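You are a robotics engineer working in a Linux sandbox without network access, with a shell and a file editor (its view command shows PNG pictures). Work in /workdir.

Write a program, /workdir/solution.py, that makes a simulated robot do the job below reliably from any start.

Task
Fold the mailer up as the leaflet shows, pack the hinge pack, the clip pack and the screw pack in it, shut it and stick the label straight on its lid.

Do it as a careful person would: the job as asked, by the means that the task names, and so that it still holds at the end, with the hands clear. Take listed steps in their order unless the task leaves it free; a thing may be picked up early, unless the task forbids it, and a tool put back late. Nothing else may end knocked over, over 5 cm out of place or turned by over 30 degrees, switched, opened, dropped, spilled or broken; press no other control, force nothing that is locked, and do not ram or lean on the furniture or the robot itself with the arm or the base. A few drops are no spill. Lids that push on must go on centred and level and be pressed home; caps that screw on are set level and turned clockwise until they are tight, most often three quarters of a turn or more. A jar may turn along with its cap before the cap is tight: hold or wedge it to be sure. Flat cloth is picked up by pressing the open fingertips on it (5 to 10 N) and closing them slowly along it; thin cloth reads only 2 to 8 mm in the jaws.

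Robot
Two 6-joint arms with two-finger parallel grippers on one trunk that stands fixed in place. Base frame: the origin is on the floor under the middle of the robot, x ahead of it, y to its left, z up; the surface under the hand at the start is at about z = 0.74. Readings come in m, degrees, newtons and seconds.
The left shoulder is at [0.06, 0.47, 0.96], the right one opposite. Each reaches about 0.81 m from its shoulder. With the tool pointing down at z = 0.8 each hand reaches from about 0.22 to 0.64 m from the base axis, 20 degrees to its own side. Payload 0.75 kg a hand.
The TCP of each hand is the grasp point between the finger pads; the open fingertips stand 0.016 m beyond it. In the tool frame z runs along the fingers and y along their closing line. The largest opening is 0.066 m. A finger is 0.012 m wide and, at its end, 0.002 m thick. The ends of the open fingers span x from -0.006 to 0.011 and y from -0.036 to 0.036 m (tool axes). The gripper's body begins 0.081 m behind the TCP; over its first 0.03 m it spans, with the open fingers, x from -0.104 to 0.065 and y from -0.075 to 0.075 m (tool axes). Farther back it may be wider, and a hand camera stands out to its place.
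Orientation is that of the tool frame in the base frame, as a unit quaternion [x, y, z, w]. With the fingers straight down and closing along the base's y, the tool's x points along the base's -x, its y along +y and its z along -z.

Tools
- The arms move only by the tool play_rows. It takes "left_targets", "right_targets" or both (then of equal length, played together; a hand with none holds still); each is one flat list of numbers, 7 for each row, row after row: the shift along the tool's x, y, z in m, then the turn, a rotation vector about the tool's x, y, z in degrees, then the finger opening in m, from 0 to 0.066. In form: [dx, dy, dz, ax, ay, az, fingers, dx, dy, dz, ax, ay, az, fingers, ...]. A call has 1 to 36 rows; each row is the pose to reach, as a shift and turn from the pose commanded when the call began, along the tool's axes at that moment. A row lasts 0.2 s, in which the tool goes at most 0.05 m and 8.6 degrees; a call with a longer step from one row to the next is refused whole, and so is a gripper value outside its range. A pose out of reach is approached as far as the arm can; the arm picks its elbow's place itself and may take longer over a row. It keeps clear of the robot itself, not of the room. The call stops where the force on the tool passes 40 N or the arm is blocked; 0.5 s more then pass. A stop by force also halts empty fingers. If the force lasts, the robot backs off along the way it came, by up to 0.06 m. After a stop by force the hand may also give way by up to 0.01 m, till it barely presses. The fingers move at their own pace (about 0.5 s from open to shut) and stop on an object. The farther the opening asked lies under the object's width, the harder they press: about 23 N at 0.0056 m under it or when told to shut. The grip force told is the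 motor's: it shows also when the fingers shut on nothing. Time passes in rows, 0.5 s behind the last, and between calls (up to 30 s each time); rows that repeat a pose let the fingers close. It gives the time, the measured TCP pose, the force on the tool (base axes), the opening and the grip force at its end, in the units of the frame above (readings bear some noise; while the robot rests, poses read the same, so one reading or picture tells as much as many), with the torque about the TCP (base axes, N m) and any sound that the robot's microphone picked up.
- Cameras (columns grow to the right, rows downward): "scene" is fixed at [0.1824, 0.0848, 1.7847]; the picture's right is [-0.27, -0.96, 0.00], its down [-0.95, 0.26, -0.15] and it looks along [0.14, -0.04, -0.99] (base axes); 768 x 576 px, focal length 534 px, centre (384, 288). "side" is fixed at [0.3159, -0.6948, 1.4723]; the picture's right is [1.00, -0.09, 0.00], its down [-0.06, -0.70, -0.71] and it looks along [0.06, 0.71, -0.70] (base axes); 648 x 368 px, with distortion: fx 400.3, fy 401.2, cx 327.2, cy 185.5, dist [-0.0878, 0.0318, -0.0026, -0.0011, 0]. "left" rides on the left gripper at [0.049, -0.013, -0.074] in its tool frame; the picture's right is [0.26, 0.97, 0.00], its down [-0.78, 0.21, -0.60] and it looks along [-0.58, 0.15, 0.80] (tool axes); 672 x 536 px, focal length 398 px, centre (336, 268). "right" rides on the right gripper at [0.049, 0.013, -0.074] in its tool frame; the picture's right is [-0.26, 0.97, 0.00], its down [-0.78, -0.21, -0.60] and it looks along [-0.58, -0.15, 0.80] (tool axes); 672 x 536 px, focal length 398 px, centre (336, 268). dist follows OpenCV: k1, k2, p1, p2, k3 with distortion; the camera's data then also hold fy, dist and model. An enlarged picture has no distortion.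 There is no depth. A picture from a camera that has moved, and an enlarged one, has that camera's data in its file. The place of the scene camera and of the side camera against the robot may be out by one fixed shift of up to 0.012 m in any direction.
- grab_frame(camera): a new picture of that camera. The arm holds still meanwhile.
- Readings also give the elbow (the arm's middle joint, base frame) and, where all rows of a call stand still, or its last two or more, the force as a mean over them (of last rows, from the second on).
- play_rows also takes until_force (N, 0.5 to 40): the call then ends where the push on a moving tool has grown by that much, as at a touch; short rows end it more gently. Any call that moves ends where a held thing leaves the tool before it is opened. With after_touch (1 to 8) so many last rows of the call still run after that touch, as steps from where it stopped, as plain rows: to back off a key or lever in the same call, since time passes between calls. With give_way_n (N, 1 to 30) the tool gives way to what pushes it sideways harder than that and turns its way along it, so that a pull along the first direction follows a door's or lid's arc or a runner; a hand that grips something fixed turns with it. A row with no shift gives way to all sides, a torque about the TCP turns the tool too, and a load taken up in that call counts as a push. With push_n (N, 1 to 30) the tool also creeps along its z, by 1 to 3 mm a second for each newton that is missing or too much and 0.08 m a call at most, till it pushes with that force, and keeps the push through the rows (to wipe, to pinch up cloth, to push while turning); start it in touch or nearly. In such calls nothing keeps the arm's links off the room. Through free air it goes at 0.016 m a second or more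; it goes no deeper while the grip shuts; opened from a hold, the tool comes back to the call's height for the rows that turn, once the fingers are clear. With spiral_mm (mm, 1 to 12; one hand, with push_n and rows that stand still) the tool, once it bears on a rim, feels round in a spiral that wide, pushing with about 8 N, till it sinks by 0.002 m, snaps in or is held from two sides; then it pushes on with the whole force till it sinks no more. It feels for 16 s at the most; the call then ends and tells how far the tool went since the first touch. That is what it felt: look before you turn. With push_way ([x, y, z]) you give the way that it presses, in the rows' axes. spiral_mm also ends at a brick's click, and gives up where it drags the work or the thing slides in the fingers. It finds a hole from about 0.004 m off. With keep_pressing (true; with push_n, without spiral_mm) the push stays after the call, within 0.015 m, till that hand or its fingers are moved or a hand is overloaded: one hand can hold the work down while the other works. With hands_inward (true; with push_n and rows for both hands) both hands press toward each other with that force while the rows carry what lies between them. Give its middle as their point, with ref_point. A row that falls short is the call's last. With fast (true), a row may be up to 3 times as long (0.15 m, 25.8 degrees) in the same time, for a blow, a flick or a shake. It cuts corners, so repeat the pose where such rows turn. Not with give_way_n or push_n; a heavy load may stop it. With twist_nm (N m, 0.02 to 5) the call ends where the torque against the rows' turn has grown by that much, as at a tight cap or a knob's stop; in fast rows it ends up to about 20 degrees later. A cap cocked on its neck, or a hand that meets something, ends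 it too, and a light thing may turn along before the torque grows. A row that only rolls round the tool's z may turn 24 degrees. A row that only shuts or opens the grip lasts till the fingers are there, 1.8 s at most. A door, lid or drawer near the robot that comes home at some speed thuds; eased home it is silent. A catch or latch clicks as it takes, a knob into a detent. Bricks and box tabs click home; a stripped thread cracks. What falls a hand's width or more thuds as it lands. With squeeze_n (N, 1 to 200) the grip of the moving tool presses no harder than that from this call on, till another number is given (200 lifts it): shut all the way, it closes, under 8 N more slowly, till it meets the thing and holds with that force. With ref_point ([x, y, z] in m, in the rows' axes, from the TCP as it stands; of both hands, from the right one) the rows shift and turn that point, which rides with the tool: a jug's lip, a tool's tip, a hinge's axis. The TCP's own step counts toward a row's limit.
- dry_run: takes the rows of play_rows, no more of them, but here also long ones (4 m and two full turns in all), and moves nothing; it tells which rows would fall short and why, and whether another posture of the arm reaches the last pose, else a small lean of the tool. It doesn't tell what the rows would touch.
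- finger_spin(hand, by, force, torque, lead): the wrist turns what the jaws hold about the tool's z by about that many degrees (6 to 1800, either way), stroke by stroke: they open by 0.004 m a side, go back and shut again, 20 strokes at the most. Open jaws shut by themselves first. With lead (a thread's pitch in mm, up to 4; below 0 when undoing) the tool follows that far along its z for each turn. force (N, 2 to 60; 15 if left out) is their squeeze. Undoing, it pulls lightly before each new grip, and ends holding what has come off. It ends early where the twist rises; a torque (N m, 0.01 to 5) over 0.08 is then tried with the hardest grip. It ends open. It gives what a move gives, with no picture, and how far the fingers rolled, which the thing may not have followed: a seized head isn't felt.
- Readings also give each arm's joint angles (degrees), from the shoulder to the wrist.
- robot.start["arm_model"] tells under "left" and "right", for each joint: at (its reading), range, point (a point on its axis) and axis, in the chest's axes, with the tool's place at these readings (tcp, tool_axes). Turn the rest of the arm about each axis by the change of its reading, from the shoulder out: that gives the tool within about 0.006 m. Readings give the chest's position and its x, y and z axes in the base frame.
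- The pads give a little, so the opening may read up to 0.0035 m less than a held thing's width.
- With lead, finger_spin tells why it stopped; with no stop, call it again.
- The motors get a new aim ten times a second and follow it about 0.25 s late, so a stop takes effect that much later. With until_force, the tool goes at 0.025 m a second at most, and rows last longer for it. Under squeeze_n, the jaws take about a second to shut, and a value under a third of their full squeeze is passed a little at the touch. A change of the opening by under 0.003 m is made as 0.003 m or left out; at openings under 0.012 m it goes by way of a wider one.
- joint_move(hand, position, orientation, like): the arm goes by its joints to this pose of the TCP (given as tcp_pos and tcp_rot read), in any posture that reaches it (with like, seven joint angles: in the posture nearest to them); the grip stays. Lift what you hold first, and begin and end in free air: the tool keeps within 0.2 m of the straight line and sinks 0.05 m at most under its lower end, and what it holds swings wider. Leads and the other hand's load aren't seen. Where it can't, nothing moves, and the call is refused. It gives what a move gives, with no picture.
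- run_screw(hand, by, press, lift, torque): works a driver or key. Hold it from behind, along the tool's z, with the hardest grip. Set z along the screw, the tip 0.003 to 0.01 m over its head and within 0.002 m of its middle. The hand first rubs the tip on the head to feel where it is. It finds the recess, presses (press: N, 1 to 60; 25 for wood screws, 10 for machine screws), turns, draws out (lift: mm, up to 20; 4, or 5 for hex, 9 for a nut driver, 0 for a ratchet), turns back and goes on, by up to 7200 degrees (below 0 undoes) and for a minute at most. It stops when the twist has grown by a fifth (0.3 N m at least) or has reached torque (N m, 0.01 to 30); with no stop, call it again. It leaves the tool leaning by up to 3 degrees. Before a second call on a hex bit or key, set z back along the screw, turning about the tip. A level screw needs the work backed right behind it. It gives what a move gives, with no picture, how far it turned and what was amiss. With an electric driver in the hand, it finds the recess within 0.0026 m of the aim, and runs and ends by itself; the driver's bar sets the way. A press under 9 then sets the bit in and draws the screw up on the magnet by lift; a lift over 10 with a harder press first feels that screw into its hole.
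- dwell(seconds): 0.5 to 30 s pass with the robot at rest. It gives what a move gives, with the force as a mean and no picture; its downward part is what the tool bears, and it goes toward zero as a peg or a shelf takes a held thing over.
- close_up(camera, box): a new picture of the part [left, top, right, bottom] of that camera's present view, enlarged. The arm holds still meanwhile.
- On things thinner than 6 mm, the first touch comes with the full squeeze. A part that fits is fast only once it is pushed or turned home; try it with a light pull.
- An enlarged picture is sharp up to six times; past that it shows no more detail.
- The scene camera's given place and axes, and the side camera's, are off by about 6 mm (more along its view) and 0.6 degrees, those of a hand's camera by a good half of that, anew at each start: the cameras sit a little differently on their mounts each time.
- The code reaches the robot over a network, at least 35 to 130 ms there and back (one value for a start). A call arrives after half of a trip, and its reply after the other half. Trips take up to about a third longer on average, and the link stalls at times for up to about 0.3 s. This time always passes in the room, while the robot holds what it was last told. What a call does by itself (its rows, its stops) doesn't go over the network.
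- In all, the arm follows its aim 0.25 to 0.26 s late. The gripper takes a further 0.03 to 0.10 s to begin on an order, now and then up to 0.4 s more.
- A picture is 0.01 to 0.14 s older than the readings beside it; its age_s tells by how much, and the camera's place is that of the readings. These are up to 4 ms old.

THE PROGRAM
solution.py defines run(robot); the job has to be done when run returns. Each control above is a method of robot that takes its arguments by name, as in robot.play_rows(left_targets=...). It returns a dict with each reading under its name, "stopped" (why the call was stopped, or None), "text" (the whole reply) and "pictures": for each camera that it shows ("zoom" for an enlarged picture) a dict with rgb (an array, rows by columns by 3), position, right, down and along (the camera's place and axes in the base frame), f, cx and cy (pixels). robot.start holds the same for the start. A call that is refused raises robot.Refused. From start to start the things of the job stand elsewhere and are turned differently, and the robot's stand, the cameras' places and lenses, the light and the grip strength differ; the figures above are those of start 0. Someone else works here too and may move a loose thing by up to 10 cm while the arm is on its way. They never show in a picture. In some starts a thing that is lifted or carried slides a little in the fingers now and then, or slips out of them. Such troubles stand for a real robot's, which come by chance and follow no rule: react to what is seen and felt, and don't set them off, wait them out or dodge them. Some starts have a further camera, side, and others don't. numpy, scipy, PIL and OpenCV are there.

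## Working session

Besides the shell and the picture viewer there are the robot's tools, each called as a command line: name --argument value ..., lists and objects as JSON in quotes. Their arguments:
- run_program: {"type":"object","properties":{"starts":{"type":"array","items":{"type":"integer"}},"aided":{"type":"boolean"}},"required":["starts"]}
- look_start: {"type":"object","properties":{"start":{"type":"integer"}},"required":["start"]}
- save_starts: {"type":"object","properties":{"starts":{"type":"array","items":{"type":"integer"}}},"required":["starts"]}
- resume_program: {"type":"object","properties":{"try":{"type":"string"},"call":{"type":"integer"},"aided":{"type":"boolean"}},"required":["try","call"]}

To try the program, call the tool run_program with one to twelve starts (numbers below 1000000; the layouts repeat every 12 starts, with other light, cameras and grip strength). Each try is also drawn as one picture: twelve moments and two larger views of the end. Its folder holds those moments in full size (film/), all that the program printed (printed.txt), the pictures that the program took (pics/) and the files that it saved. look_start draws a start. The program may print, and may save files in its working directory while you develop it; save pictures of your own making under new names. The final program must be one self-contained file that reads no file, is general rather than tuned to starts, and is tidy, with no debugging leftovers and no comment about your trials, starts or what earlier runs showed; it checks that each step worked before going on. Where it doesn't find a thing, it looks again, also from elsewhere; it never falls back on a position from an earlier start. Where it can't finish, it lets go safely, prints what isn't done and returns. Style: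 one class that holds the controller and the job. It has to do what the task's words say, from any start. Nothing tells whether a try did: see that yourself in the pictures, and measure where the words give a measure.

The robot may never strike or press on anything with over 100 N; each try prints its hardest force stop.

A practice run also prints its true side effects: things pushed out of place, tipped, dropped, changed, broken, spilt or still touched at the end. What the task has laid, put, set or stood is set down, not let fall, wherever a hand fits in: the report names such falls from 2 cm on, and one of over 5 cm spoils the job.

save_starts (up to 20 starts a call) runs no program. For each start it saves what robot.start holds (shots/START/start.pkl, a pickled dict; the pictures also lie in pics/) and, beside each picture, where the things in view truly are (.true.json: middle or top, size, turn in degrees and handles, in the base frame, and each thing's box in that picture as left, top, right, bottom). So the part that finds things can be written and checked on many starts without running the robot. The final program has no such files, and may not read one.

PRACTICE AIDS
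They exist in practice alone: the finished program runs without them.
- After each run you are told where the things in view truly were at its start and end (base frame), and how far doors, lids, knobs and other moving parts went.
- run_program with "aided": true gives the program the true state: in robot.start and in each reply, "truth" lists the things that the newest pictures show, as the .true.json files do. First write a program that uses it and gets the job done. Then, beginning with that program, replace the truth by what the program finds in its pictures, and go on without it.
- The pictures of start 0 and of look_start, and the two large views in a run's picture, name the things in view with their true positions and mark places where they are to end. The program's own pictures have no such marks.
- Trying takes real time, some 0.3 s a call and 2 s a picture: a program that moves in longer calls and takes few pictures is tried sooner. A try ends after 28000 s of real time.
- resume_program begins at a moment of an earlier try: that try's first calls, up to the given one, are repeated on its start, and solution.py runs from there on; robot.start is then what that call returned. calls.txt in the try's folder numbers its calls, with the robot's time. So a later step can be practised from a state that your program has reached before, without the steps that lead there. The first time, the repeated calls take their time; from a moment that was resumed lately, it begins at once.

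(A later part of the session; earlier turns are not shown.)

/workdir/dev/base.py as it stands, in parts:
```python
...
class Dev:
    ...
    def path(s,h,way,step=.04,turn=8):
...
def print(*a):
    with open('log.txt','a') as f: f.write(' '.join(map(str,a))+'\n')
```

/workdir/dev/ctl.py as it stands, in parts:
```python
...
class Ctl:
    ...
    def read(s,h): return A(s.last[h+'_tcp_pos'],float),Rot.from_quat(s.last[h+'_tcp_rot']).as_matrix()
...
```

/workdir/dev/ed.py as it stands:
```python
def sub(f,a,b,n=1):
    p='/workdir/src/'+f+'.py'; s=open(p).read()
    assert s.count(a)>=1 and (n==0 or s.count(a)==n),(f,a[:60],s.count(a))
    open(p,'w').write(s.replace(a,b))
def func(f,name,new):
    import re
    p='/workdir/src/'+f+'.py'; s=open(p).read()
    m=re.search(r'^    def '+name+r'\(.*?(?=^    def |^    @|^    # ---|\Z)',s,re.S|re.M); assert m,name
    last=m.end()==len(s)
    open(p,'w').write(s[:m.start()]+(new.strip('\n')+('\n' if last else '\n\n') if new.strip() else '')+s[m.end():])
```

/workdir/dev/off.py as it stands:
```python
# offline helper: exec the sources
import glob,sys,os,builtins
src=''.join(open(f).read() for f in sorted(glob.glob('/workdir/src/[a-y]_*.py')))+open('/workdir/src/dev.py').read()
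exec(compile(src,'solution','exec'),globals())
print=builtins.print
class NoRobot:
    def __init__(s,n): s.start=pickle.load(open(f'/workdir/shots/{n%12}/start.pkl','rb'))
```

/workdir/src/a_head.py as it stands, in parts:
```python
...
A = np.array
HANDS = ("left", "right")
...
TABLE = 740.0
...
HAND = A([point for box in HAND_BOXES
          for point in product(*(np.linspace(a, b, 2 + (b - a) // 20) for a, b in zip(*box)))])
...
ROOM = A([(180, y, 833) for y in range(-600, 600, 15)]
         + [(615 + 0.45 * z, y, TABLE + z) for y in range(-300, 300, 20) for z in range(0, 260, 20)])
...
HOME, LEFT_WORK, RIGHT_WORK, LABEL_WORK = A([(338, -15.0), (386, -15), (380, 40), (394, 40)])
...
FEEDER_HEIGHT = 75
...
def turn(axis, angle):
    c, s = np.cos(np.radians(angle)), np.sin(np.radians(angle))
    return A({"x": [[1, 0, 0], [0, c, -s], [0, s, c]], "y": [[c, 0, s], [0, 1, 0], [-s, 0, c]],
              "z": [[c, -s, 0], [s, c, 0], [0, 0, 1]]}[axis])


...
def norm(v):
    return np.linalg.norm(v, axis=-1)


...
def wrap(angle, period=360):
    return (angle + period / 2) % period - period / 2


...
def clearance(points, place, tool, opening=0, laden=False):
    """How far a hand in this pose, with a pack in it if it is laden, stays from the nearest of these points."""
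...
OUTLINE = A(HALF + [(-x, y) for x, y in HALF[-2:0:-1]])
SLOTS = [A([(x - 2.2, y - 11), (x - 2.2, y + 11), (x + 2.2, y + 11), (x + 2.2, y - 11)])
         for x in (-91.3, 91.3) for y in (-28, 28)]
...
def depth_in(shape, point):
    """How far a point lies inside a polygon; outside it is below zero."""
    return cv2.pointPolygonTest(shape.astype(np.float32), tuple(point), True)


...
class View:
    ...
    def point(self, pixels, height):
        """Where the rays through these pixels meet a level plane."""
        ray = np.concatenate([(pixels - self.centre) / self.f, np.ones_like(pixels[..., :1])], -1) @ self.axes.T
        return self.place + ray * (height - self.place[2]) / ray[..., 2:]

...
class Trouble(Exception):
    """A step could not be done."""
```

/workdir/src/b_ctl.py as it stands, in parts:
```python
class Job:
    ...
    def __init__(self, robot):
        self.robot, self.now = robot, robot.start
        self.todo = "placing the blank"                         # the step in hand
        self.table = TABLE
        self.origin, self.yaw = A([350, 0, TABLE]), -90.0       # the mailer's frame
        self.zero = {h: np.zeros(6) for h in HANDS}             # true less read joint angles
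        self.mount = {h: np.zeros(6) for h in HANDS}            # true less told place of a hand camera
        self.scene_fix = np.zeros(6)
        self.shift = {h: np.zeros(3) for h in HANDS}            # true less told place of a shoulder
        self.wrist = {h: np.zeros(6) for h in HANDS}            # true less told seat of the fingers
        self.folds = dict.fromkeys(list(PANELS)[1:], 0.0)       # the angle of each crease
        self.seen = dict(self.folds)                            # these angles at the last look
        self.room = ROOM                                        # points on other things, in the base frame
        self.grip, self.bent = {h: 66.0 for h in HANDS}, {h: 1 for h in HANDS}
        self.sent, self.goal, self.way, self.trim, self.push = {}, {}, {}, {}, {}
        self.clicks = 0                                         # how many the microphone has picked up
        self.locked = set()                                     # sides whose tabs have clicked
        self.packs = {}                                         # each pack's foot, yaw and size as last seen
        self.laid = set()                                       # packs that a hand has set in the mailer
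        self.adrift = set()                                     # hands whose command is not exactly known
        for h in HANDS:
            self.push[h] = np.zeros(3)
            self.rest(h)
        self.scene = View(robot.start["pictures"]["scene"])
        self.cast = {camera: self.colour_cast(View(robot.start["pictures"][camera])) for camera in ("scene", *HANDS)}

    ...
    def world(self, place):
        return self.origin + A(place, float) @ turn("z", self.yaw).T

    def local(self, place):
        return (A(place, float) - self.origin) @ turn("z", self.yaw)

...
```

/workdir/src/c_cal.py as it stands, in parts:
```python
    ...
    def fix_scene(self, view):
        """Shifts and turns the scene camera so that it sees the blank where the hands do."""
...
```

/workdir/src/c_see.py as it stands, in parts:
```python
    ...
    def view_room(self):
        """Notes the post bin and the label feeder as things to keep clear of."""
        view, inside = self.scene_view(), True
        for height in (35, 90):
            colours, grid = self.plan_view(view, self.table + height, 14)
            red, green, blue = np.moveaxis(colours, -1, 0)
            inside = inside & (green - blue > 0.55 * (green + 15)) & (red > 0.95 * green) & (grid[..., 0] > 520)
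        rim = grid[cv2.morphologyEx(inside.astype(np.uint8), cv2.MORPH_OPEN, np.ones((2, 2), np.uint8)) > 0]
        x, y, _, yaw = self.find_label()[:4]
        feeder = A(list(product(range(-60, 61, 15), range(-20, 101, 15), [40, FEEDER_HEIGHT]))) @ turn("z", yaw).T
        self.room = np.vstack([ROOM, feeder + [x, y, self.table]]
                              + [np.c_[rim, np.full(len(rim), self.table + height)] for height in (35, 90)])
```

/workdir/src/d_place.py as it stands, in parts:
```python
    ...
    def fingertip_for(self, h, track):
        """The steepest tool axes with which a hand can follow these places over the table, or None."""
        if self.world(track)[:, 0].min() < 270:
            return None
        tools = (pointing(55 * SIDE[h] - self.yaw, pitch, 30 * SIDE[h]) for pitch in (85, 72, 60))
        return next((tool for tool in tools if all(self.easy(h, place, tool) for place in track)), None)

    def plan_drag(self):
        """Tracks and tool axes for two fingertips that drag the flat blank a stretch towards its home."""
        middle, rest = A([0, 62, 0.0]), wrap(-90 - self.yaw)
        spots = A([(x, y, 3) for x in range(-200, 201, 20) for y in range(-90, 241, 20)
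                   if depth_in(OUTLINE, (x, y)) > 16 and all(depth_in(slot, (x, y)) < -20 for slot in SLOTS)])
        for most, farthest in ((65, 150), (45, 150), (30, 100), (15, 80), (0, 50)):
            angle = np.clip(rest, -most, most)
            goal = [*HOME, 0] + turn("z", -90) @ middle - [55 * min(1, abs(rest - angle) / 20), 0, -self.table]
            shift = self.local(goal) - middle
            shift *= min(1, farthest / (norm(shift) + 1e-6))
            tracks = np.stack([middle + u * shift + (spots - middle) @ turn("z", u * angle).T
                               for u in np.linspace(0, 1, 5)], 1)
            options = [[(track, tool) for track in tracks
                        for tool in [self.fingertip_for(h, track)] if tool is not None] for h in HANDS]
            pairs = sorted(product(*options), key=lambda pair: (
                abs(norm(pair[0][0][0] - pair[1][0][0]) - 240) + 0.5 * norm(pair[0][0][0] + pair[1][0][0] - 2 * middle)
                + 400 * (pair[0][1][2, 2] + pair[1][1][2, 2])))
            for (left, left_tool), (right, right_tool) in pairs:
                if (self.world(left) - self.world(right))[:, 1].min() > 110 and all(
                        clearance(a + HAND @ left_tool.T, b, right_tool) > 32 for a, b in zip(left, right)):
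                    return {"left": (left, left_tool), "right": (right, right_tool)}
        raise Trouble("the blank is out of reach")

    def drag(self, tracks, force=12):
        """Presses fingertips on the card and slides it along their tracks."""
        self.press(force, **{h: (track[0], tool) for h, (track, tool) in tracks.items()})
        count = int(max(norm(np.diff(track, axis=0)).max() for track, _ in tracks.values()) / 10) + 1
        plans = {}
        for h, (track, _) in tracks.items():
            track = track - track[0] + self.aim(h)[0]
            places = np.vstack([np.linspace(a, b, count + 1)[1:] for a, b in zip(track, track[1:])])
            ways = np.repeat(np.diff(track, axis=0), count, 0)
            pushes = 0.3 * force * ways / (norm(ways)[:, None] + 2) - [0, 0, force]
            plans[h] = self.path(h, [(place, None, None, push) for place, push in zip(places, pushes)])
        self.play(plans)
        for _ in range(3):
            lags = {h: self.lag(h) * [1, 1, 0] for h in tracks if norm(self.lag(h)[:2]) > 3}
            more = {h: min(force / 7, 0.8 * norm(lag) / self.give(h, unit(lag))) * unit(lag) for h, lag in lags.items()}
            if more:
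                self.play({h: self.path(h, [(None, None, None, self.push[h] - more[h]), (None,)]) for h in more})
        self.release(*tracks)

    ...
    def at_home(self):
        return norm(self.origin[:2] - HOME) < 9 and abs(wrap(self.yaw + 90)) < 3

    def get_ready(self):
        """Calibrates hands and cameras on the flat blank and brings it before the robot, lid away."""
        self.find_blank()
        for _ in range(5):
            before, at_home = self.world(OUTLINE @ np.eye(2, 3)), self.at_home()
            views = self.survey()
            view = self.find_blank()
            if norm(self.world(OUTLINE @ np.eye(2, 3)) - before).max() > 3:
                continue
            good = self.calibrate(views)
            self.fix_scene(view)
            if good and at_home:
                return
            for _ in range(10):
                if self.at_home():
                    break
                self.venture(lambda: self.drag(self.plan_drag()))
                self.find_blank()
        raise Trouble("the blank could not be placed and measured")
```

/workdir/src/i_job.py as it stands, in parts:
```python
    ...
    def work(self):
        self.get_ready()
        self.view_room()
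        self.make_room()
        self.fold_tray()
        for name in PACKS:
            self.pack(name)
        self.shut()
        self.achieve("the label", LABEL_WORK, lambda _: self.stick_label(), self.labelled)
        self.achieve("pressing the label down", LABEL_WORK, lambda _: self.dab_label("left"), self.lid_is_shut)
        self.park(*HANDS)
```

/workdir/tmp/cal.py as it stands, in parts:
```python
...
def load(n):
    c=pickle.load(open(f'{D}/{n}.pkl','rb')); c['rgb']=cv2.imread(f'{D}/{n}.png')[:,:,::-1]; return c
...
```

```bash
cd /workdir; grep -n "def clear_of_feeder" -A14 src/e_fold.py; sed -n 40,60p src/a_head.py; grep -n "def depth_in" -A4 src/a_head.py; sed -n 140,156p src/a_head.py
```

```text
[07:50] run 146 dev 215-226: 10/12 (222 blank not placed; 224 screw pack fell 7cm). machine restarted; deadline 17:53
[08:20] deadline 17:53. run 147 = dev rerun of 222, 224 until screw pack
209:    def clear_of_feeder(self, start, place, tool):
210-        """The first place for the mailer, from there leftward, where the right hand in that pose clears the feeder."""
211-        for where in start + np.outer(range(0, 81, 10), [0, 1]):
212-            if clearance((self.room - [*where, self.table]) @ turn("z", -90), place, tool, 66) > 24:
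213-                break
214-        print('aside', where)
215-        return where
216-
217-    def side_turn(self, h):
218-        """How far the three creases of a side have turned its inner wall."""
219-        return sum(self.folds[key] for key in side_folds(SIDE[h], SIDE_STATES[0]))
220-
221-    def raise_side(self, h, attempt):
222-        """Gets a finger under a side, stands it up and turns its top over the ears, so that both creases are set."""
223-        outer, top, _ = side_folds(SIDE[h], SIDE_STATES[0])
          (140, 50, 120, -80, 160, 110), (110, 50, 0, 40, 20, 110)]
UP = A([0, 0, 1.0])
SET = 0.6                           # the share of a fold that a crease keeps when it is held a while
# Where the middle of the mailer's floor is brought: while it is flat, for its left end, for the rest, for the label.
HOME, LEFT_WORK, RIGHT_WORK, LABEL_WORK = A([(338, -15.0), (386, -15), (380, 40), (394, 40)])
# Each pack: its strongest colour and by how much at least, its size, and its place on the mailer's floor.
PACKS = {"hinge pack": (2, 0.18, (70, 42, 17), (46, 6)), "clip pack": (1, 0.16, (70, 36, 17), (-49, 6)),
         "screw pack": (0, 0.43, (55, 36, 17), (-3, 6))}
# Where no pack may lie, as middle and half size: where the mailer is folded, and where the left hand goes low.
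WORK_AREAS = A([((430, 0), (140, 234)), ((385, 0), (50, 288))])
CUBE = A(list(product((-0.5, 0.5), (-0.5, 0.5), (0, 1))))
PACK_TOP = A(list(product(np.linspace(-0.5, 0.5, 6), np.linspace(-0.5, 0.5, 4), [1])))
# Points round the label with their outward normals; the height of its feeder; its place on the lid.
LABEL_RIM, LABEL_OUT = A([((side * 30, y, 0), (side, 0, 0)) for side in (-1, 1) for y in range(-39, 40, 3)]
                         + [((x, end * 42.5, 0), (0, end, 0)) for end in (-1, 1)
                            for x in range(-27, 28, 3)]).swapaxes(0, 1)
FEEDER_HEIGHT = 75
LABEL_PLACE = A([20, 2, 56.5])


def turn(axis, angle):
202:def depth_in(shape, point):
203-    """How far a point lies inside a polygon; outside it is below zero."""
204-    return cv2.pointPolygonTest(shape.astype(np.float32), tuple(point), True)
205-
206-


def clearance(points, place, tool, opening=0, laden=False):
    """How far a hand in this pose, with a pack in it if it is laden, stays from the nearest of these points."""
    points = (points - place) @ tool
    wider = np.outer([1, 1, 1, 0, 0, 0, 0], [0, opening / 2, 0])
    wider[0] += laden * A([28, 0, 12])
    beyond = np.maximum(HAND_BOXES[:, 0] - wider - points[:, None], points[:, None] - HAND_BOXES[:, 1] - wider)
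    return norm(beyond.clip(0)).min()


def posed(hand, place, azimuth, pitch, roll=0):
    """A place and tool axes given for the right hand, mirrored if it is the left one."""
    m = SIDE[hand]
    return A(place, float) * [m, 1, 1], pointing(90 + m * (azimuth - 90), pitch, m * roll)
```

```bash
cd /workdir; ls shots | tr '\n' ' ' | cut -c1-400; echo; ls shots/6 shots/6/pics; python3 - <<'E'
import json,glob
for n in range(12):
    T={}
    for f in glob.glob(f'shots/{n}/pics/*.true.json'):
        d=json.load(open(f)); d=d if isinstance(d,list) else d.get('things',d)
        for t in d: T[t['name']]=t
    print(n,[(k,[round(1000*v) for v in T[k]['centre'][:2]],T[k]['yaw'],T[k].get('size')) for k in ('mailer','label','label feeder') if k in T])
print(sorted(T))
E
```

```text
0 1 10 100 101 102 103 104 105 106 107 108 109 11 110 111 112 113 114 115 116 117 118 119 120 121 122 123 124 125 126 127 128 129 130 131 132 133 134 135 136 137 138 139 140 141 142 143 144 145 146 147 148 149 150 151 152 153 154 155 156 157 158 2 3 35 4 5 6 7 8 9 

shots/6:
pics
start.pkl

shots/6/pics:
000_left.json
000_left.png
000_left.true.json
000_right.json
000_right.png
000_right.true.json
000_scene.json
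000_scene.png
000_scene.true.json
000_side.json
000_side.png
000_side.true.json
0 [('mailer', [317, 55], -78.0, [0.196, 0.108, 0.003]), ('label', [462, -352], -79.0, [0.06, 0.085, 0.0])]
1 [('mailer', [378, -66], -108.0, [0.196, 0.108, 0.003]), ('label', [438, -335], -117.0, [0.06, 0.085, 0.0])]
2 [('mailer', [362, 25], -60.0, [0.196, 0.108, 0.003]), ('label', [368, -345], -82.0, [0.06, 0.085, 0.0])]
3 [('mailer', [374, 8], -57.0, [0.196, 0.108, 0.003]), ('label', [515, -350], -95.0, [0.06, 0.085, 0.0])]
4 [('mailer', [445, 52], 132.0, [0.196, 0.108, 0.003]), ('label', [499, -400], -89.0, [0.06, 0.085, 0.0])]
5 [('mailer', [425, -42], 75.0, [0.196, 0.108, 0.003]), ('label', [528, -341], -76.0, [0.06, 0.085, 0.0])]
6 [('mailer', [508, 98], 86.0, [0.196, 0.108, 0.003]), ('label', [460, -365], -56.0, [0.06, 0.085, 0.0])]
7 [('mailer', [354, -72], -92.0, [0.196, 0.108, 0.003]), ('label', [457, -408], -115.0, [0.06, 0.085, 0.0])]
8 [('mailer', [362, 45], -106.0, [0.196, 0.108, 0.003]), ('label', [396, -329], -90.0, [0.06, 0.085, 0.0])]
9 [('mailer', [315, -93], -113.0, [0.196, 0.108, 0.003]), ('label', [536, -411], -113.0, [0.06, 0.085, 0.0])]
10 [('mailer', [409, -110], 58.0, [0.196, 0.108, 0.003]), ('label', [432, -352], -99.0, [0.06, 0.085, 0.0])]
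11 [('mailer', [342, 10], -81.0, [0.196, 0.108, 0.003]), ('label', [455, -428], -66.0, [0.06, 0.085, 0.0])]
['clip pack', 'hinge pack', 'label', 'mailer', 'mailer inside', 'mailer left back ear', 'mailer left inner wall', 'mailer left lid wing', 'mailer left outer wall', 'mailer left wall top', 'mailer right back ear', 'mailer right front ear', 'mailer right inner wall', 'mailer right outer wall', 'mailer right wall top', 'screw pack']
```

```bash
cd /workdir; cat > dev/dragsim.py <<'E'
exec(open('/workdir/dev/off.py').read())
L=[((317,55),-78,(462,-352),-79),((378,-66),-108,(438,-335),-117),((362,25),-60,(368,-345),-82),((374,8),-57,(515,-350),-95),((445,52),132,(499,-400),-89),((425,-42),75,(528,-341),-76),((508,98),86,(460,-365),-56),((354,-72),-92,(457,-408),-115),((362,45),-106,(396,-329),-90),((315,-93),-113,(536,-411),-113),((409,-110),58,(432,-352),-99),((342,10),-81,(455,-428),-66),((432,-91),-50,(460,-365),-56),((384,-96),3,(460,-365),-56),((364,-104),-30,(460,-365),-56)]
for n,(o,yaw,lab,ly) in enumerate(L):
    j=Job(NoRobot(n)); j.origin=A([*o,TABLE],float); j.yaw=float(yaw)
    feeder=A(list(product(range(-60,61,15),range(-20,101,15),[40,FEEDER_HEIGHT])))@turn('z',ly).T+[*lab,TABLE]
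    j.feeder=feeder; j.room=np.vstack([ROOM,feeder]); out=[]
    for k in range(10):
        if j.at_home(): break
        t=time.time()
        try: tr=j.plan_drag()
        except Trouble as e: out.append(str(e)); break
        (l,lt),(r,rt)=tr['left'],tr['right']; deep=-99
        for a,b in zip(l,r):
            ang=np.degrees(np.arctan2(*(a-b)[1::-1])-np.arctan2(*(l[0]-r[0])[1::-1])); R=turn('z',ang); sh=a-R@l[0]
            deep=max(deep,max(depth_in(OUTLINE,p[:2]) for p in (j.local(feeder)-sh)@R))
        cl=min(clearance(j.local(feeder),p,rt) for p in r)
        j.origin=j.world(sh); j.yaw=wrap(j.yaw+ang)
        out.append(f"({j.origin[0]:.0f},{j.origin[1]:.0f},{j.yaw:.0f}) d{deep:.0f} c{cl:.0f} {time.time()-t:.0f}s")
    print(n,round(feeder[:,1].max()),' | '.join(out))
E
python3 dev/dragsim.py
```

```text
0 -274 (338,-15,-90) d-82 c174 0s
1 -272 (338,-15,-90) d-46 c48 0s
2 -272 (338,-15,-90) d-52 c133 0s
3 -288 (338,-15,-90) d-99 c180 0s
4 -338 (327,44,-163) d-99 c146 0s | (317,-6,-98) d-99 c151 0s | (338,-15,-90) d-99 c168 0s
5 -259 (356,-76,10) d-82 c103 0s | (294,-51,-55) d-74 c114 0s | (338,-15,-90) d-92 c173 0s
6 -259 (370,-69,21) d-99 c195 0s | (302,-60,-44) d-55 c98 0s | (338,-15,-90) d-63 c135 0s
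7 -345 (338,-15,-90) d-91 c141 0s
8 -269 (338,-15,-90) d-38 c114 0s
9 -348 (338,-15,-90) d-89 c83 0s
10 -290 (337,-77,-7) d-13 c42 0s | (292,-34,-72) d-52 c96 0s | (338,-15,-90) d-68 c154 0s
11 -333 (338,-15,-90) d-99 c243 0s
12 -259 (338,-15,-90) d2 c45 0s
13 -259 (290,-44,-62) d-37 c57 0s | (338,-15,-90) d-82 c163 0s
14 -259 (338,-15,-90) d-13 c64 0s
```

```bash
cd /workdir; python3 - <<'E'
import sys; sys.path.insert(0,'dev')
from ed import *
func('d_place','plan_drag','''    def stretch(self, spots, most, farthest):
        """Tracks of spots on the flat blank over a stretch towards its home; it turns clear of the feeder."""
        middle, rest, feeder = A([0, 62, 0.0]), wrap(-90 - self.yaw), self.local(self.feeder)
        angle = np.clip(rest, -most, most)
        for aside in (0, 40, 80, 120):
            goal = [*HOME, 0] + turn("z", -90) @ middle + [-55 * min(1, abs(rest - angle) / 20), aside, self.table]
            shift = self.local(goal) - middle
            shift *= min(1, farthest / (norm(shift) + 1e-6))
            stages = [(middle + u * shift, turn("z", u * angle)) for u in np.linspace(0, 1, 5)]
            now, *later = (max(depth_in(OUTLINE, point[:2]) for point in middle + (feeder - at) @ axes)
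                           for at, axes in stages)
            if abs(rest) < 15 or max(later) < max(-25, now):
                break
        return np.stack([at + (spots - middle) @ axes.T for at, axes in stages], 1)

    def plan_drag(self):
        """Tracks and tool axes for two fingertips that drag the flat blank a stretch towards its home."""
        middle, feeder = A([0, 62, 0.0]), self.local(self.feeder)
        spots = A([(x, y, 3) for x in range(-200, 201, 20) for y in range(-90, 241, 20)
                   if depth_in(OUTLINE, (x, y)) > 16 and all(depth_in(slot, (x, y)) < -20 for slot in SLOTS)])
        for limits in ((65, 150), (45, 150), (30, 100), (15, 80), (0, 50)):
            tracks = self.stretch(spots, *limits)
            options = [[(track, tool) for track in tracks
                        for tool in [self.fingertip_for(h, track)] if tool is not None] for h in HANDS]
            pairs = sorted(product(*options), key=lambda pair: (
                abs(norm(pair[0][0][0] - pair[1][0][0]) - 240) + 0.5 * norm(pair[0][0][0] + pair[1][0][0] - 2 * middle)
                + 400 * (pair[0][1][2, 2] + pair[1][1][2, 2])))
            for (left, left_tool), (right, right_tool) in pairs:
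                if (self.world(left) - self.world(right))[:, 1].min() > 110 and all(
                        clearance(np.vstack([a + HAND @ left_tool.T, feeder]), b, right_tool) > 32
                        for a, b in zip(left, right)):
                    return {"left": (left, left_tool), "right": (right, right_tool)}
        raise Trouble("the blank is out of reach")
''')
sub('d_place','''            self.fix_scene(view)
''','''            self.fix_scene(view)
            self.view_room()
''')
sub('i_job','''        self.view_room()
''','')
sub('c_see','''        self.room = np.vstack([ROOM, feeder + [x, y, self.table]]
''','''        self.feeder = feeder + [x, y, self.table]
        self.room = np.vstack([ROOM, self.feeder]
''')
sub('b_ctl','''        self.room = ROOM                                        # points on other things, in the base frame
''','''        self.room, self.feeder = ROOM, None                     # points on other things, in the base frame
''')
E
python3 dev/dragsim.py; grep -n "def view_room" -A16 src/c_see.py
```

```text
0 -274 (338,-15,-90) d-82 c174 0s
1 -272 (338,-15,-90) d-46 c48 0s
2 -272 (338,-15,-90) d-52 c133 0s
3 -288 (338,-15,-90) d-99 c180 0s
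4 -338 (327,44,-163) d-99 c146 0s | (317,-6,-98) d-99 c151 0s | (338,-15,-90) d-99 c168 0s
5 -259 (356,-76,10) d-82 c103 0s | (294,-51,-55) d-74 c114 0s | (338,-15,-90) d-92 c173 0s
6 -259 (370,-69,21) d-99 c195 0s | (302,-60,-44) d-55 c98 0s | (338,-15,-90) d-63 c135 0s
7 -345 (338,-15,-90) d-91 c141 0s
8 -269 (338,-15,-90) d-38 c114 0s
9 -348 (338,-15,-90) d-89 c83 0s
10 -290 (337,-77,-7) d-13 c42 0s | (292,-34,-72) d-52 c96 0s | (338,-15,-90) d-68 c154 0s
11 -333 (338,-15,-90) d-99 c243 0s
12 -259 (338,-15,-90) d2 c45 0s
13 -259 (290,-44,-62) d-37 c57 0s | (338,-15,-90) d-82 c163 0s
14 -259 (338,-15,-90) d-13 c64 0s
177:    def view_room(self):
178-        """Notes the post bin and the label feeder as things to keep clear of."""
179-        view, inside = self.scene_view(), True
180-        for height in (35, 90):
181-            colours, grid = self.plan_view(view, self.table + height, 14)
182-            red, green, blue = np.moveaxis(colours, -1, 0)
183-            inside = inside & (green - blue > 0.55 * (green + 15)) & (red > 0.95 * green) & (grid[..., 0] > 520)
184-        rim = grid[cv2.morphologyEx(inside.astype(np.uint8), cv2.MORPH_OPEN, np.ones((2, 2), np.uint8)) > 0]
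185-        x, y, _, yaw = self.find_label()[:4]
186-        feeder = A(list(product(range(-60, 61, 15), range(-20, 101, 15), [40, FEEDER_HEIGHT]))) @ turn("z", yaw).T
187-        self.feeder = feeder + [x, y, self.table]
188-        self.room = np.vstack([ROOM, self.feeder]
189-                              + [np.c_[rim, np.full(len(rim), self.table + height)] for height in (35, 90)])
190-
```

```bash
cd /workdir; for d in runs/{116,130,137,143,147}_start*; do [ -f $d/log.txt ] || continue; n=${d##*start}; echo "$((n%12)) $n $(grep '^blank' $d/log.txt | sed 's/blank \[ *[0-9.]* *//; s/\. *\]//; s/\.  */,/g' | uniq | tr '\n' ' ')"; done | sort -n | cut -c1-200; ls runs/147_start222 | head -30; ls runs/147_start222/pics | head -40 | tr '\n' ' '
```

```text
0 180 328,68,282 340,-12,273 
0 192 320,68,282 340,-8,273 336,-16,270 
0 84 332,64,282 344,-16,273 
0 96 312,52,282 340,-16,273 
1 181 356,-68,252 340,-16,270 
1 193 396,-68,252 336,-12,267 
1 85 388,-64,252 344,-16,267 
1 97 388,-60,252 344,-16,267 340,-12,267 
2 182 376,16,300 340,-20,273 336,-16,270 
2 194 364,12,300 364,16,300 340,-16,273 340,-16,270 
2 86 364,32,300 344,-20,276 336,-16,270 
2 98 360,16,300 340,-20,273 340,-16,270 
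3 183 392,32,303 340,-20,276 340,-16,270 
3 195 364,8,303 340,-24,276 340,-16,270 
3 87 384,-4,303 344,-24,276 340,-16,270 
3 99 352,4,303 344,-28,276 336,-16,270 
4 160 448,72,132 400,56,165 352,52,201 340,20,246 340,-8,264 340,-8,267 
4 184 440,56,132 392,60,171 356,64,207 348,16,252 344,-8,267 340,-16,270 
4 196 452,60,132 372,60,174 336,56,213 340,8,255 340,-12,267 
4 88 448,72,132 384,60,171 332,52,210 344,8,255 340,-8,267 336,-16,270 340,-16,270 
5 161 436,-28,75 364,-84,18 348,-88,342 332,-56,297 340,-24,276 336,-16,270 
5 185 416,-36,75 384,-80,30 368,-100,351 348,-92,315 348,-48,285 344,-24,273 340,-16,270 
5 197 412,-48,75 392,-80,30 376,-100,354 368,-100,321 352,-48,285 344,-28,276 340,-20,273 
5 89 436,-40,75 356,-80,15 352,-84,336 344,-52,291 344,-28,276 336,-16,270 
6 162 508,84,87 432,-68,42 388,-96,6 344,-84,330 344,-48,291 344,-28,276 336,-16,270 
6 186 504,100,87 412,-68,36 372,-96,354 324,-76,309 336,-24,279 340,-16,270 
6 198 516,100,87 424,-68,39 380,-96,0 340,-92,324 344,-40,285 340,-20,273 336,-16,270 
6 222 504,84,87 428,-68,39 384,-96,3 364,-104,330 348,-48,288 340,-28,273 340,-16,270 
6 90 504,100,87 412,-68,36 376,-96,357 324,-72,315 340,-28,279 336,-20,273 
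7 163 360,-72,267 340,-20,270 
7 187 356,-76,267 336,-20,270 
7 199 364,-64,267 336,-16,270 
7 91 348,-80,267 340,-20,270 
8 164 352,40,255 344,-12,267 340,-12,270 
8 188 356,44,255 340,-12,267 336,-16,270 
8 200 364,36,255 340,-12,267 340,-16,270 
8 224 372,40,255 336,-12,267 
8 92 372,44,252 344,-8,264 336,-16,270 
9 165 328,-84,246 344,-8,264 336,-16,270 
9 189 296,-96,246 344,-12,267 340,-16,270 
9 201 312,-104,246 340,-12,267 336,-12,270 
9 93 316,-88,246 344,-12,267 340,-12,267 
10 166 408,-120,57 364,-92,15 348,-92,342 332,-64,300 340,-24,276 336,-16,270 
10 190 404,-100,57 388,-92,21 364,-92,345 340,-76,306 340,-32,279 340,-20,273 
10 202 424,-96,60 372,-92,18 360,-96,348 344,-88,315 348,-44,288 344,-28,276 344,-24,273 340,-20,273 
10 94 416,-108,57 372,-92,15 344,-88,339 336,-44,291 340,-20,273 336,-16,270 
11 179 352,8,279 336,-16,270 
11 191 340,-8,279 336,-16,270 
11 83 348,0,279 336,-16,270 
11 95 348,8,279 336,-16,270 
calls.txt
ck_end.pkl
ck_raising_the_lid0.pkl
ck_the_back_wall0.pkl
ck_the_back_wall1.pkl
ck_the_clip_pack0.pkl
ck_the_front_wall0.pkl
ck_the_hinge_pack0.pkl
ck_the_left_ears0.pkl
ck_the_left_inner_wall0.pkl
ck_the_left_side_wall0.pkl
ck_the_right_ears0.pkl
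ck_the_right_inner_wall0.pkl
ck_the_right_side_wall0.pkl
ck_the_screw_pack0.pkl
film
film.png
g001_look.pkl
g002_look.pkl
g003_look.pkl
g004_look.pkl
g005_look.pkl
g006_look.pkl
g007_look.pkl
g008_look.pkl
g009_look.pkl
g010_look.pkl
g011_look.pkl
g012_look.pkl
g013_look.pkl
000_left.json 000_left.png 000_right.json 000_right.png 000_scene.json 000_scene.png 000_side.json 000_side.png 004_scene.json 004_scene.png 005_zoom.json 005_zoom.png 008_left.json 008_left.png 012_left.json 012_left.png 015_left.json 015_left.png 019_left.json 019_left.png 022_left.json 022_left.png 026_left.json 026_left.png 029_left.json 029_left.png 033_left.json 033_left.png 038_right.json 038_right.png 041_right.json 041_right.png 045_right.json 045_right.png 048_right.json 048_right.png 052_right.json 052_right.png 055_right.json 055_right.png 
```

```bash
cd /workdir; cp tmp/src_146/d_place.py src/d_place.py; python3 - <<'E'
import sys; sys.path.insert(0,'dev')
from ed import *
sub('d_place','''        """Tracks and tool axes for two fingertips that drag the flat blank a stretch towards its home."""
        middle, rest = A([0, 62, 0.0]), wrap(-90 - self.yaw)
''','''        """Tracks and tool axes for two fingertips that drag the flat blank a stretch towards its home.

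        Where it might catch on the feeder, it is first drawn away from that."""
        middle, rest, feeder = A([0, 62, 0.0]), wrap(-90 - self.yaw), self.local(self.feeder)
        close = self.origin[1] < HOME[1] - 20 and max(depth_in(OUTLINE, point[:2]) for point in feeder) > -25
''')
sub('d_place','''            shift *= min(1, farthest / (norm(shift) + 1e-6))
''','''            shift *= min(1, farthest / (norm(shift) + 1e-6))
            if close:
                angle, shift = 0, self.local(self.origin + [0, 60, 0])
''')
sub('d_place','''                        clearance(a + HAND @ left_tool.T, b, right_tool) > 32 for a, b in zip(left, right)):
''','''                        clearance(np.vstack([a + HAND @ left_tool.T, feeder]), b, right_tool) > 32
                        for a, b in zip(left, right)):
''')
sub('d_place','''            self.fix_scene(view)
''','''            self.fix_scene(view)
            self.view_room()
''')
sub('d_place','''            for _ in range(10):
''','''            for _ in range(12):
''')
E
python3 dev/dragsim.py; grep -n "view_room" src/*.py
```

```text
0 -274 (338,-15,-90) d-82 c174 0s
1 -272 (338,-15,-90) d-46 c48 0s
2 -272 (338,-15,-90) d-52 c133 0s
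3 -288 (338,-15,-90) d-99 c180 0s
4 -338 (327,44,-163) d-99 c146 0s | (317,-6,-98) d-99 c151 0s | (338,-15,-90) d-99 c168 0s
5 -259 (356,-76,10) d-82 c103 0s | (294,-51,-55) d-74 c114 0s | (338,-15,-90) d-92 c173 0s
6 -259 (370,-69,21) d-99 c195 0s | (302,-60,-44) d-55 c98 0s | (338,-15,-90) d-63 c135 0s
7 -345 (338,-15,-90) d-91 c141 0s
8 -269 (338,-15,-90) d-38 c114 0s
9 -348 (338,-15,-90) d-89 c83 0s
10 -290 (337,-77,-7) d-13 c42 0s | (292,-34,-72) d-52 c96 0s | (338,-15,-90) d-68 c154 0s
11 -333 (338,-15,-90) d-99 c243 0s
12 -259 (338,-15,-90) d2 c45 0s
13 -259 (290,-44,-62) d-37 c57 0s | (338,-15,-90) d-82 c163 0s
14 -259 (338,-15,-90) d-13 c64 0s
src/c_see.py:177:    def view_room(self):
src/d_place.py:151:            self.view_room()
src/dev.py:122:for n_ in ('achieve','get_ready','view_room','make_room','locate'): _skipper(n_)cp: cannot stat 'tmp/src_146/d_place.py': No such file or directory
Traceback (most recent call last):
  File "<stdin>", line 3, in <module>
  File "/workdir/dev/ed.py", line 3, in sub
    assert s.count(a)>=1 and (n==0 or s.count(a)==n),(f,a[:60],s.count(a))
           ^^^^^^^^^^^^^^^^^^^^^^^^^^^^^^^^^^^^^^^^^
AssertionError: ('d_place', '        """Tracks and tool axes for two fingertips that drag', 0)
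```

```bash
cd /workdir; ls tmp | tr '\n' ' ' | cut -c1-600; echo; ls tmp/src_146 2>&1; python3 - <<'E'
import sys,re; sys.path.insert(0,'dev')
from ed import *
s=open('src/d_place.py').read()
a=s.index('    def stretch('); b=s.index('    def drag(')
s=s[:a]+'''    def plan_drag(self):
        """Tracks and tool axes for two fingertips that drag the flat blank a stretch towards its home.

        Where it might catch on the feeder, it is first drawn away from that."""
        middle, rest, feeder = A([0, 62, 0.0]), wrap(-90 - self.yaw), self.local(self.feeder)
        close = self.origin[1] < HOME[1] - 20 and max(depth_in(OUTLINE, point[:2]) for point in feeder) > -25
        spots = A([(x, y, 3) for x in range(-200, 201, 20) for y in range(-90, 241, 20)
                   if depth_in(OUTLINE, (x, y)) > 16 and all(depth_in(slot, (x, y)) < -20 for slot in SLOTS)])
        for most, farthest in ((65, 150), (45, 150), (30, 100), (15, 80), (0, 50)):
            angle = 0 if close else np.clip(rest, -most, most)
            goal = [*HOME, 0] + turn("z", -90) @ middle - [55 * min(1, abs(rest - angle) / 20), 0, -self.table]
            shift = self.local(self.origin + [0, 60, 0]) if close else self.local(goal) - middle
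            shift *= min(1, farthest / (norm(shift) + 1e-6))
            tracks = np.stack([middle + u * shift + (spots - middle) @ turn("z", u * angle).T
                               for u in np.linspace(0, 1, 5)], 1)
            options = [[(track, tool) for track in tracks
                        for tool in [self.fingertip_for(h, track)] if tool is not None] for h in HANDS]
            pairs = sorted(product(*options), key=lambda pair: (
                abs(norm(pair[0][0][0] - pair[1][0][0]) - 240) + 0.5 * norm(pair[0][0][0] + pair[1][0][0] - 2 * middle)
                + 400 * (pair[0][1][2, 2] + pair[1][1][2, 2])))
            for (left, left_tool), (right, right_tool) in pairs:
                if (self.world(left) - self.world(right))[:, 1].min() > 110 and all(
                        clearance(np.vstack([a + HAND @ left_tool.T, feeder]), b, right_tool) > 32
                        for a, b in zip(left, right)):
                    return {"left": (left, left_tool), "right": (right, right_tool)}
        raise Trouble("the blank is out of reach")

'''+s[b:]
s=s.replace("            for _ in range(10):\n","            for _ in range(12):\n")
open('src/d_place.py','w').write(s)
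E
python3 dev/dragsim.py; tail -22 src/d_place.py
```

```text
__pycache__ a.png b.png c1.py c2.py c3.py c4.py c5.py c6.py c7.py c8.py cal.pkl cal.py cal2.py calsets.pkl chk.py d1.py d2.py d3.py d4.py d5.py d6.py d7.py d8.py e1.py e2.py e3.py e4.py eopt.py eopt2.py ev.pkl ev_old.pkl f_blank.png f_left00.png f_left01.png f_left02.png f_left03.png f_left04.png f_left05.png f_left06.png f_left07.png f_left08.png f_left09.png f_left10.png f_left11.png f_left12.png f_left13.png f_left14.png f_left15.png f_left16.png f_left17.png f_left18.png f_left19.png f_left20.png f_left21.png f_right00.png f_right01.png f_right02.png f_right03.png f_right04.png f_right05.p

0 -274 (338,-15,-90) d-82 c174 0s
1 -272 (338,-15,-90) d-46 c48 0s
2 -272 (338,-15,-90) d-52 c133 0s
3 -288 (338,-15,-90) d-99 c180 0s
4 -338 (327,44,-163) d-99 c146 0s | (317,-6,-98) d-99 c151 0s | (338,-15,-90) d-99 c168 0s
5 -259 (356,-76,10) d-82 c103 0s | (294,-51,-55) d-74 c114 0s | (338,-15,-90) d-92 c173 0s
6 -259 (370,-69,21) d-99 c195 0s | (302,-60,-44) d-55 c98 0s | (338,-15,-90) d-63 c135 0s
7 -345 (338,-15,-90) d-91 c141 0s
8 -269 (338,-15,-90) d-38 c114 0s
9 -348 (338,-15,-90) d-89 c83 0s
10 -290 (409,-50,58) d-13 c42 0s | (337,-77,-7) d-69 c82 0s | (292,-34,-72) d-52 c96 0s | (338,-15,-90) d-68 c154 0s
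11 -333 (338,-15,-90) d-99 c243 0s
12 -259 (432,-31,-50) d2 c45 0s | (338,-15,-90) d-36 c96 0s
13 -259 (290,-44,-62) d-37 c57 0s | (338,-15,-90) d-82 c163 0s
14 -259 (364,-44,-30) d-13 c107 0s | (338,-15,-90) d-51 c113 0s
        return norm(self.origin[:2] - HOME) < 9 and abs(wrap(self.yaw + 90)) < 3

    def get_ready(self):
        """Calibrates hands and cameras on the flat blank and brings it before the robot, lid away."""
        self.find_blank()
        for _ in range(5):
            before, at_home = self.world(OUTLINE @ np.eye(2, 3)), self.at_home()
            views = self.survey()
            view = self.find_blank()
            if norm(self.world(OUTLINE @ np.eye(2, 3)) - before).max() > 3:
                continue
            good = self.calibrate(views)
            self.fix_scene(view)
            self.view_room()
            if good and at_home:
                return
            for _ in range(12):
                if self.at_home():
                    break
                self.venture(lambda: self.drag(self.plan_drag()))
                self.find_blank()
        raise Trouble("the blank could not be placed and measured")
```

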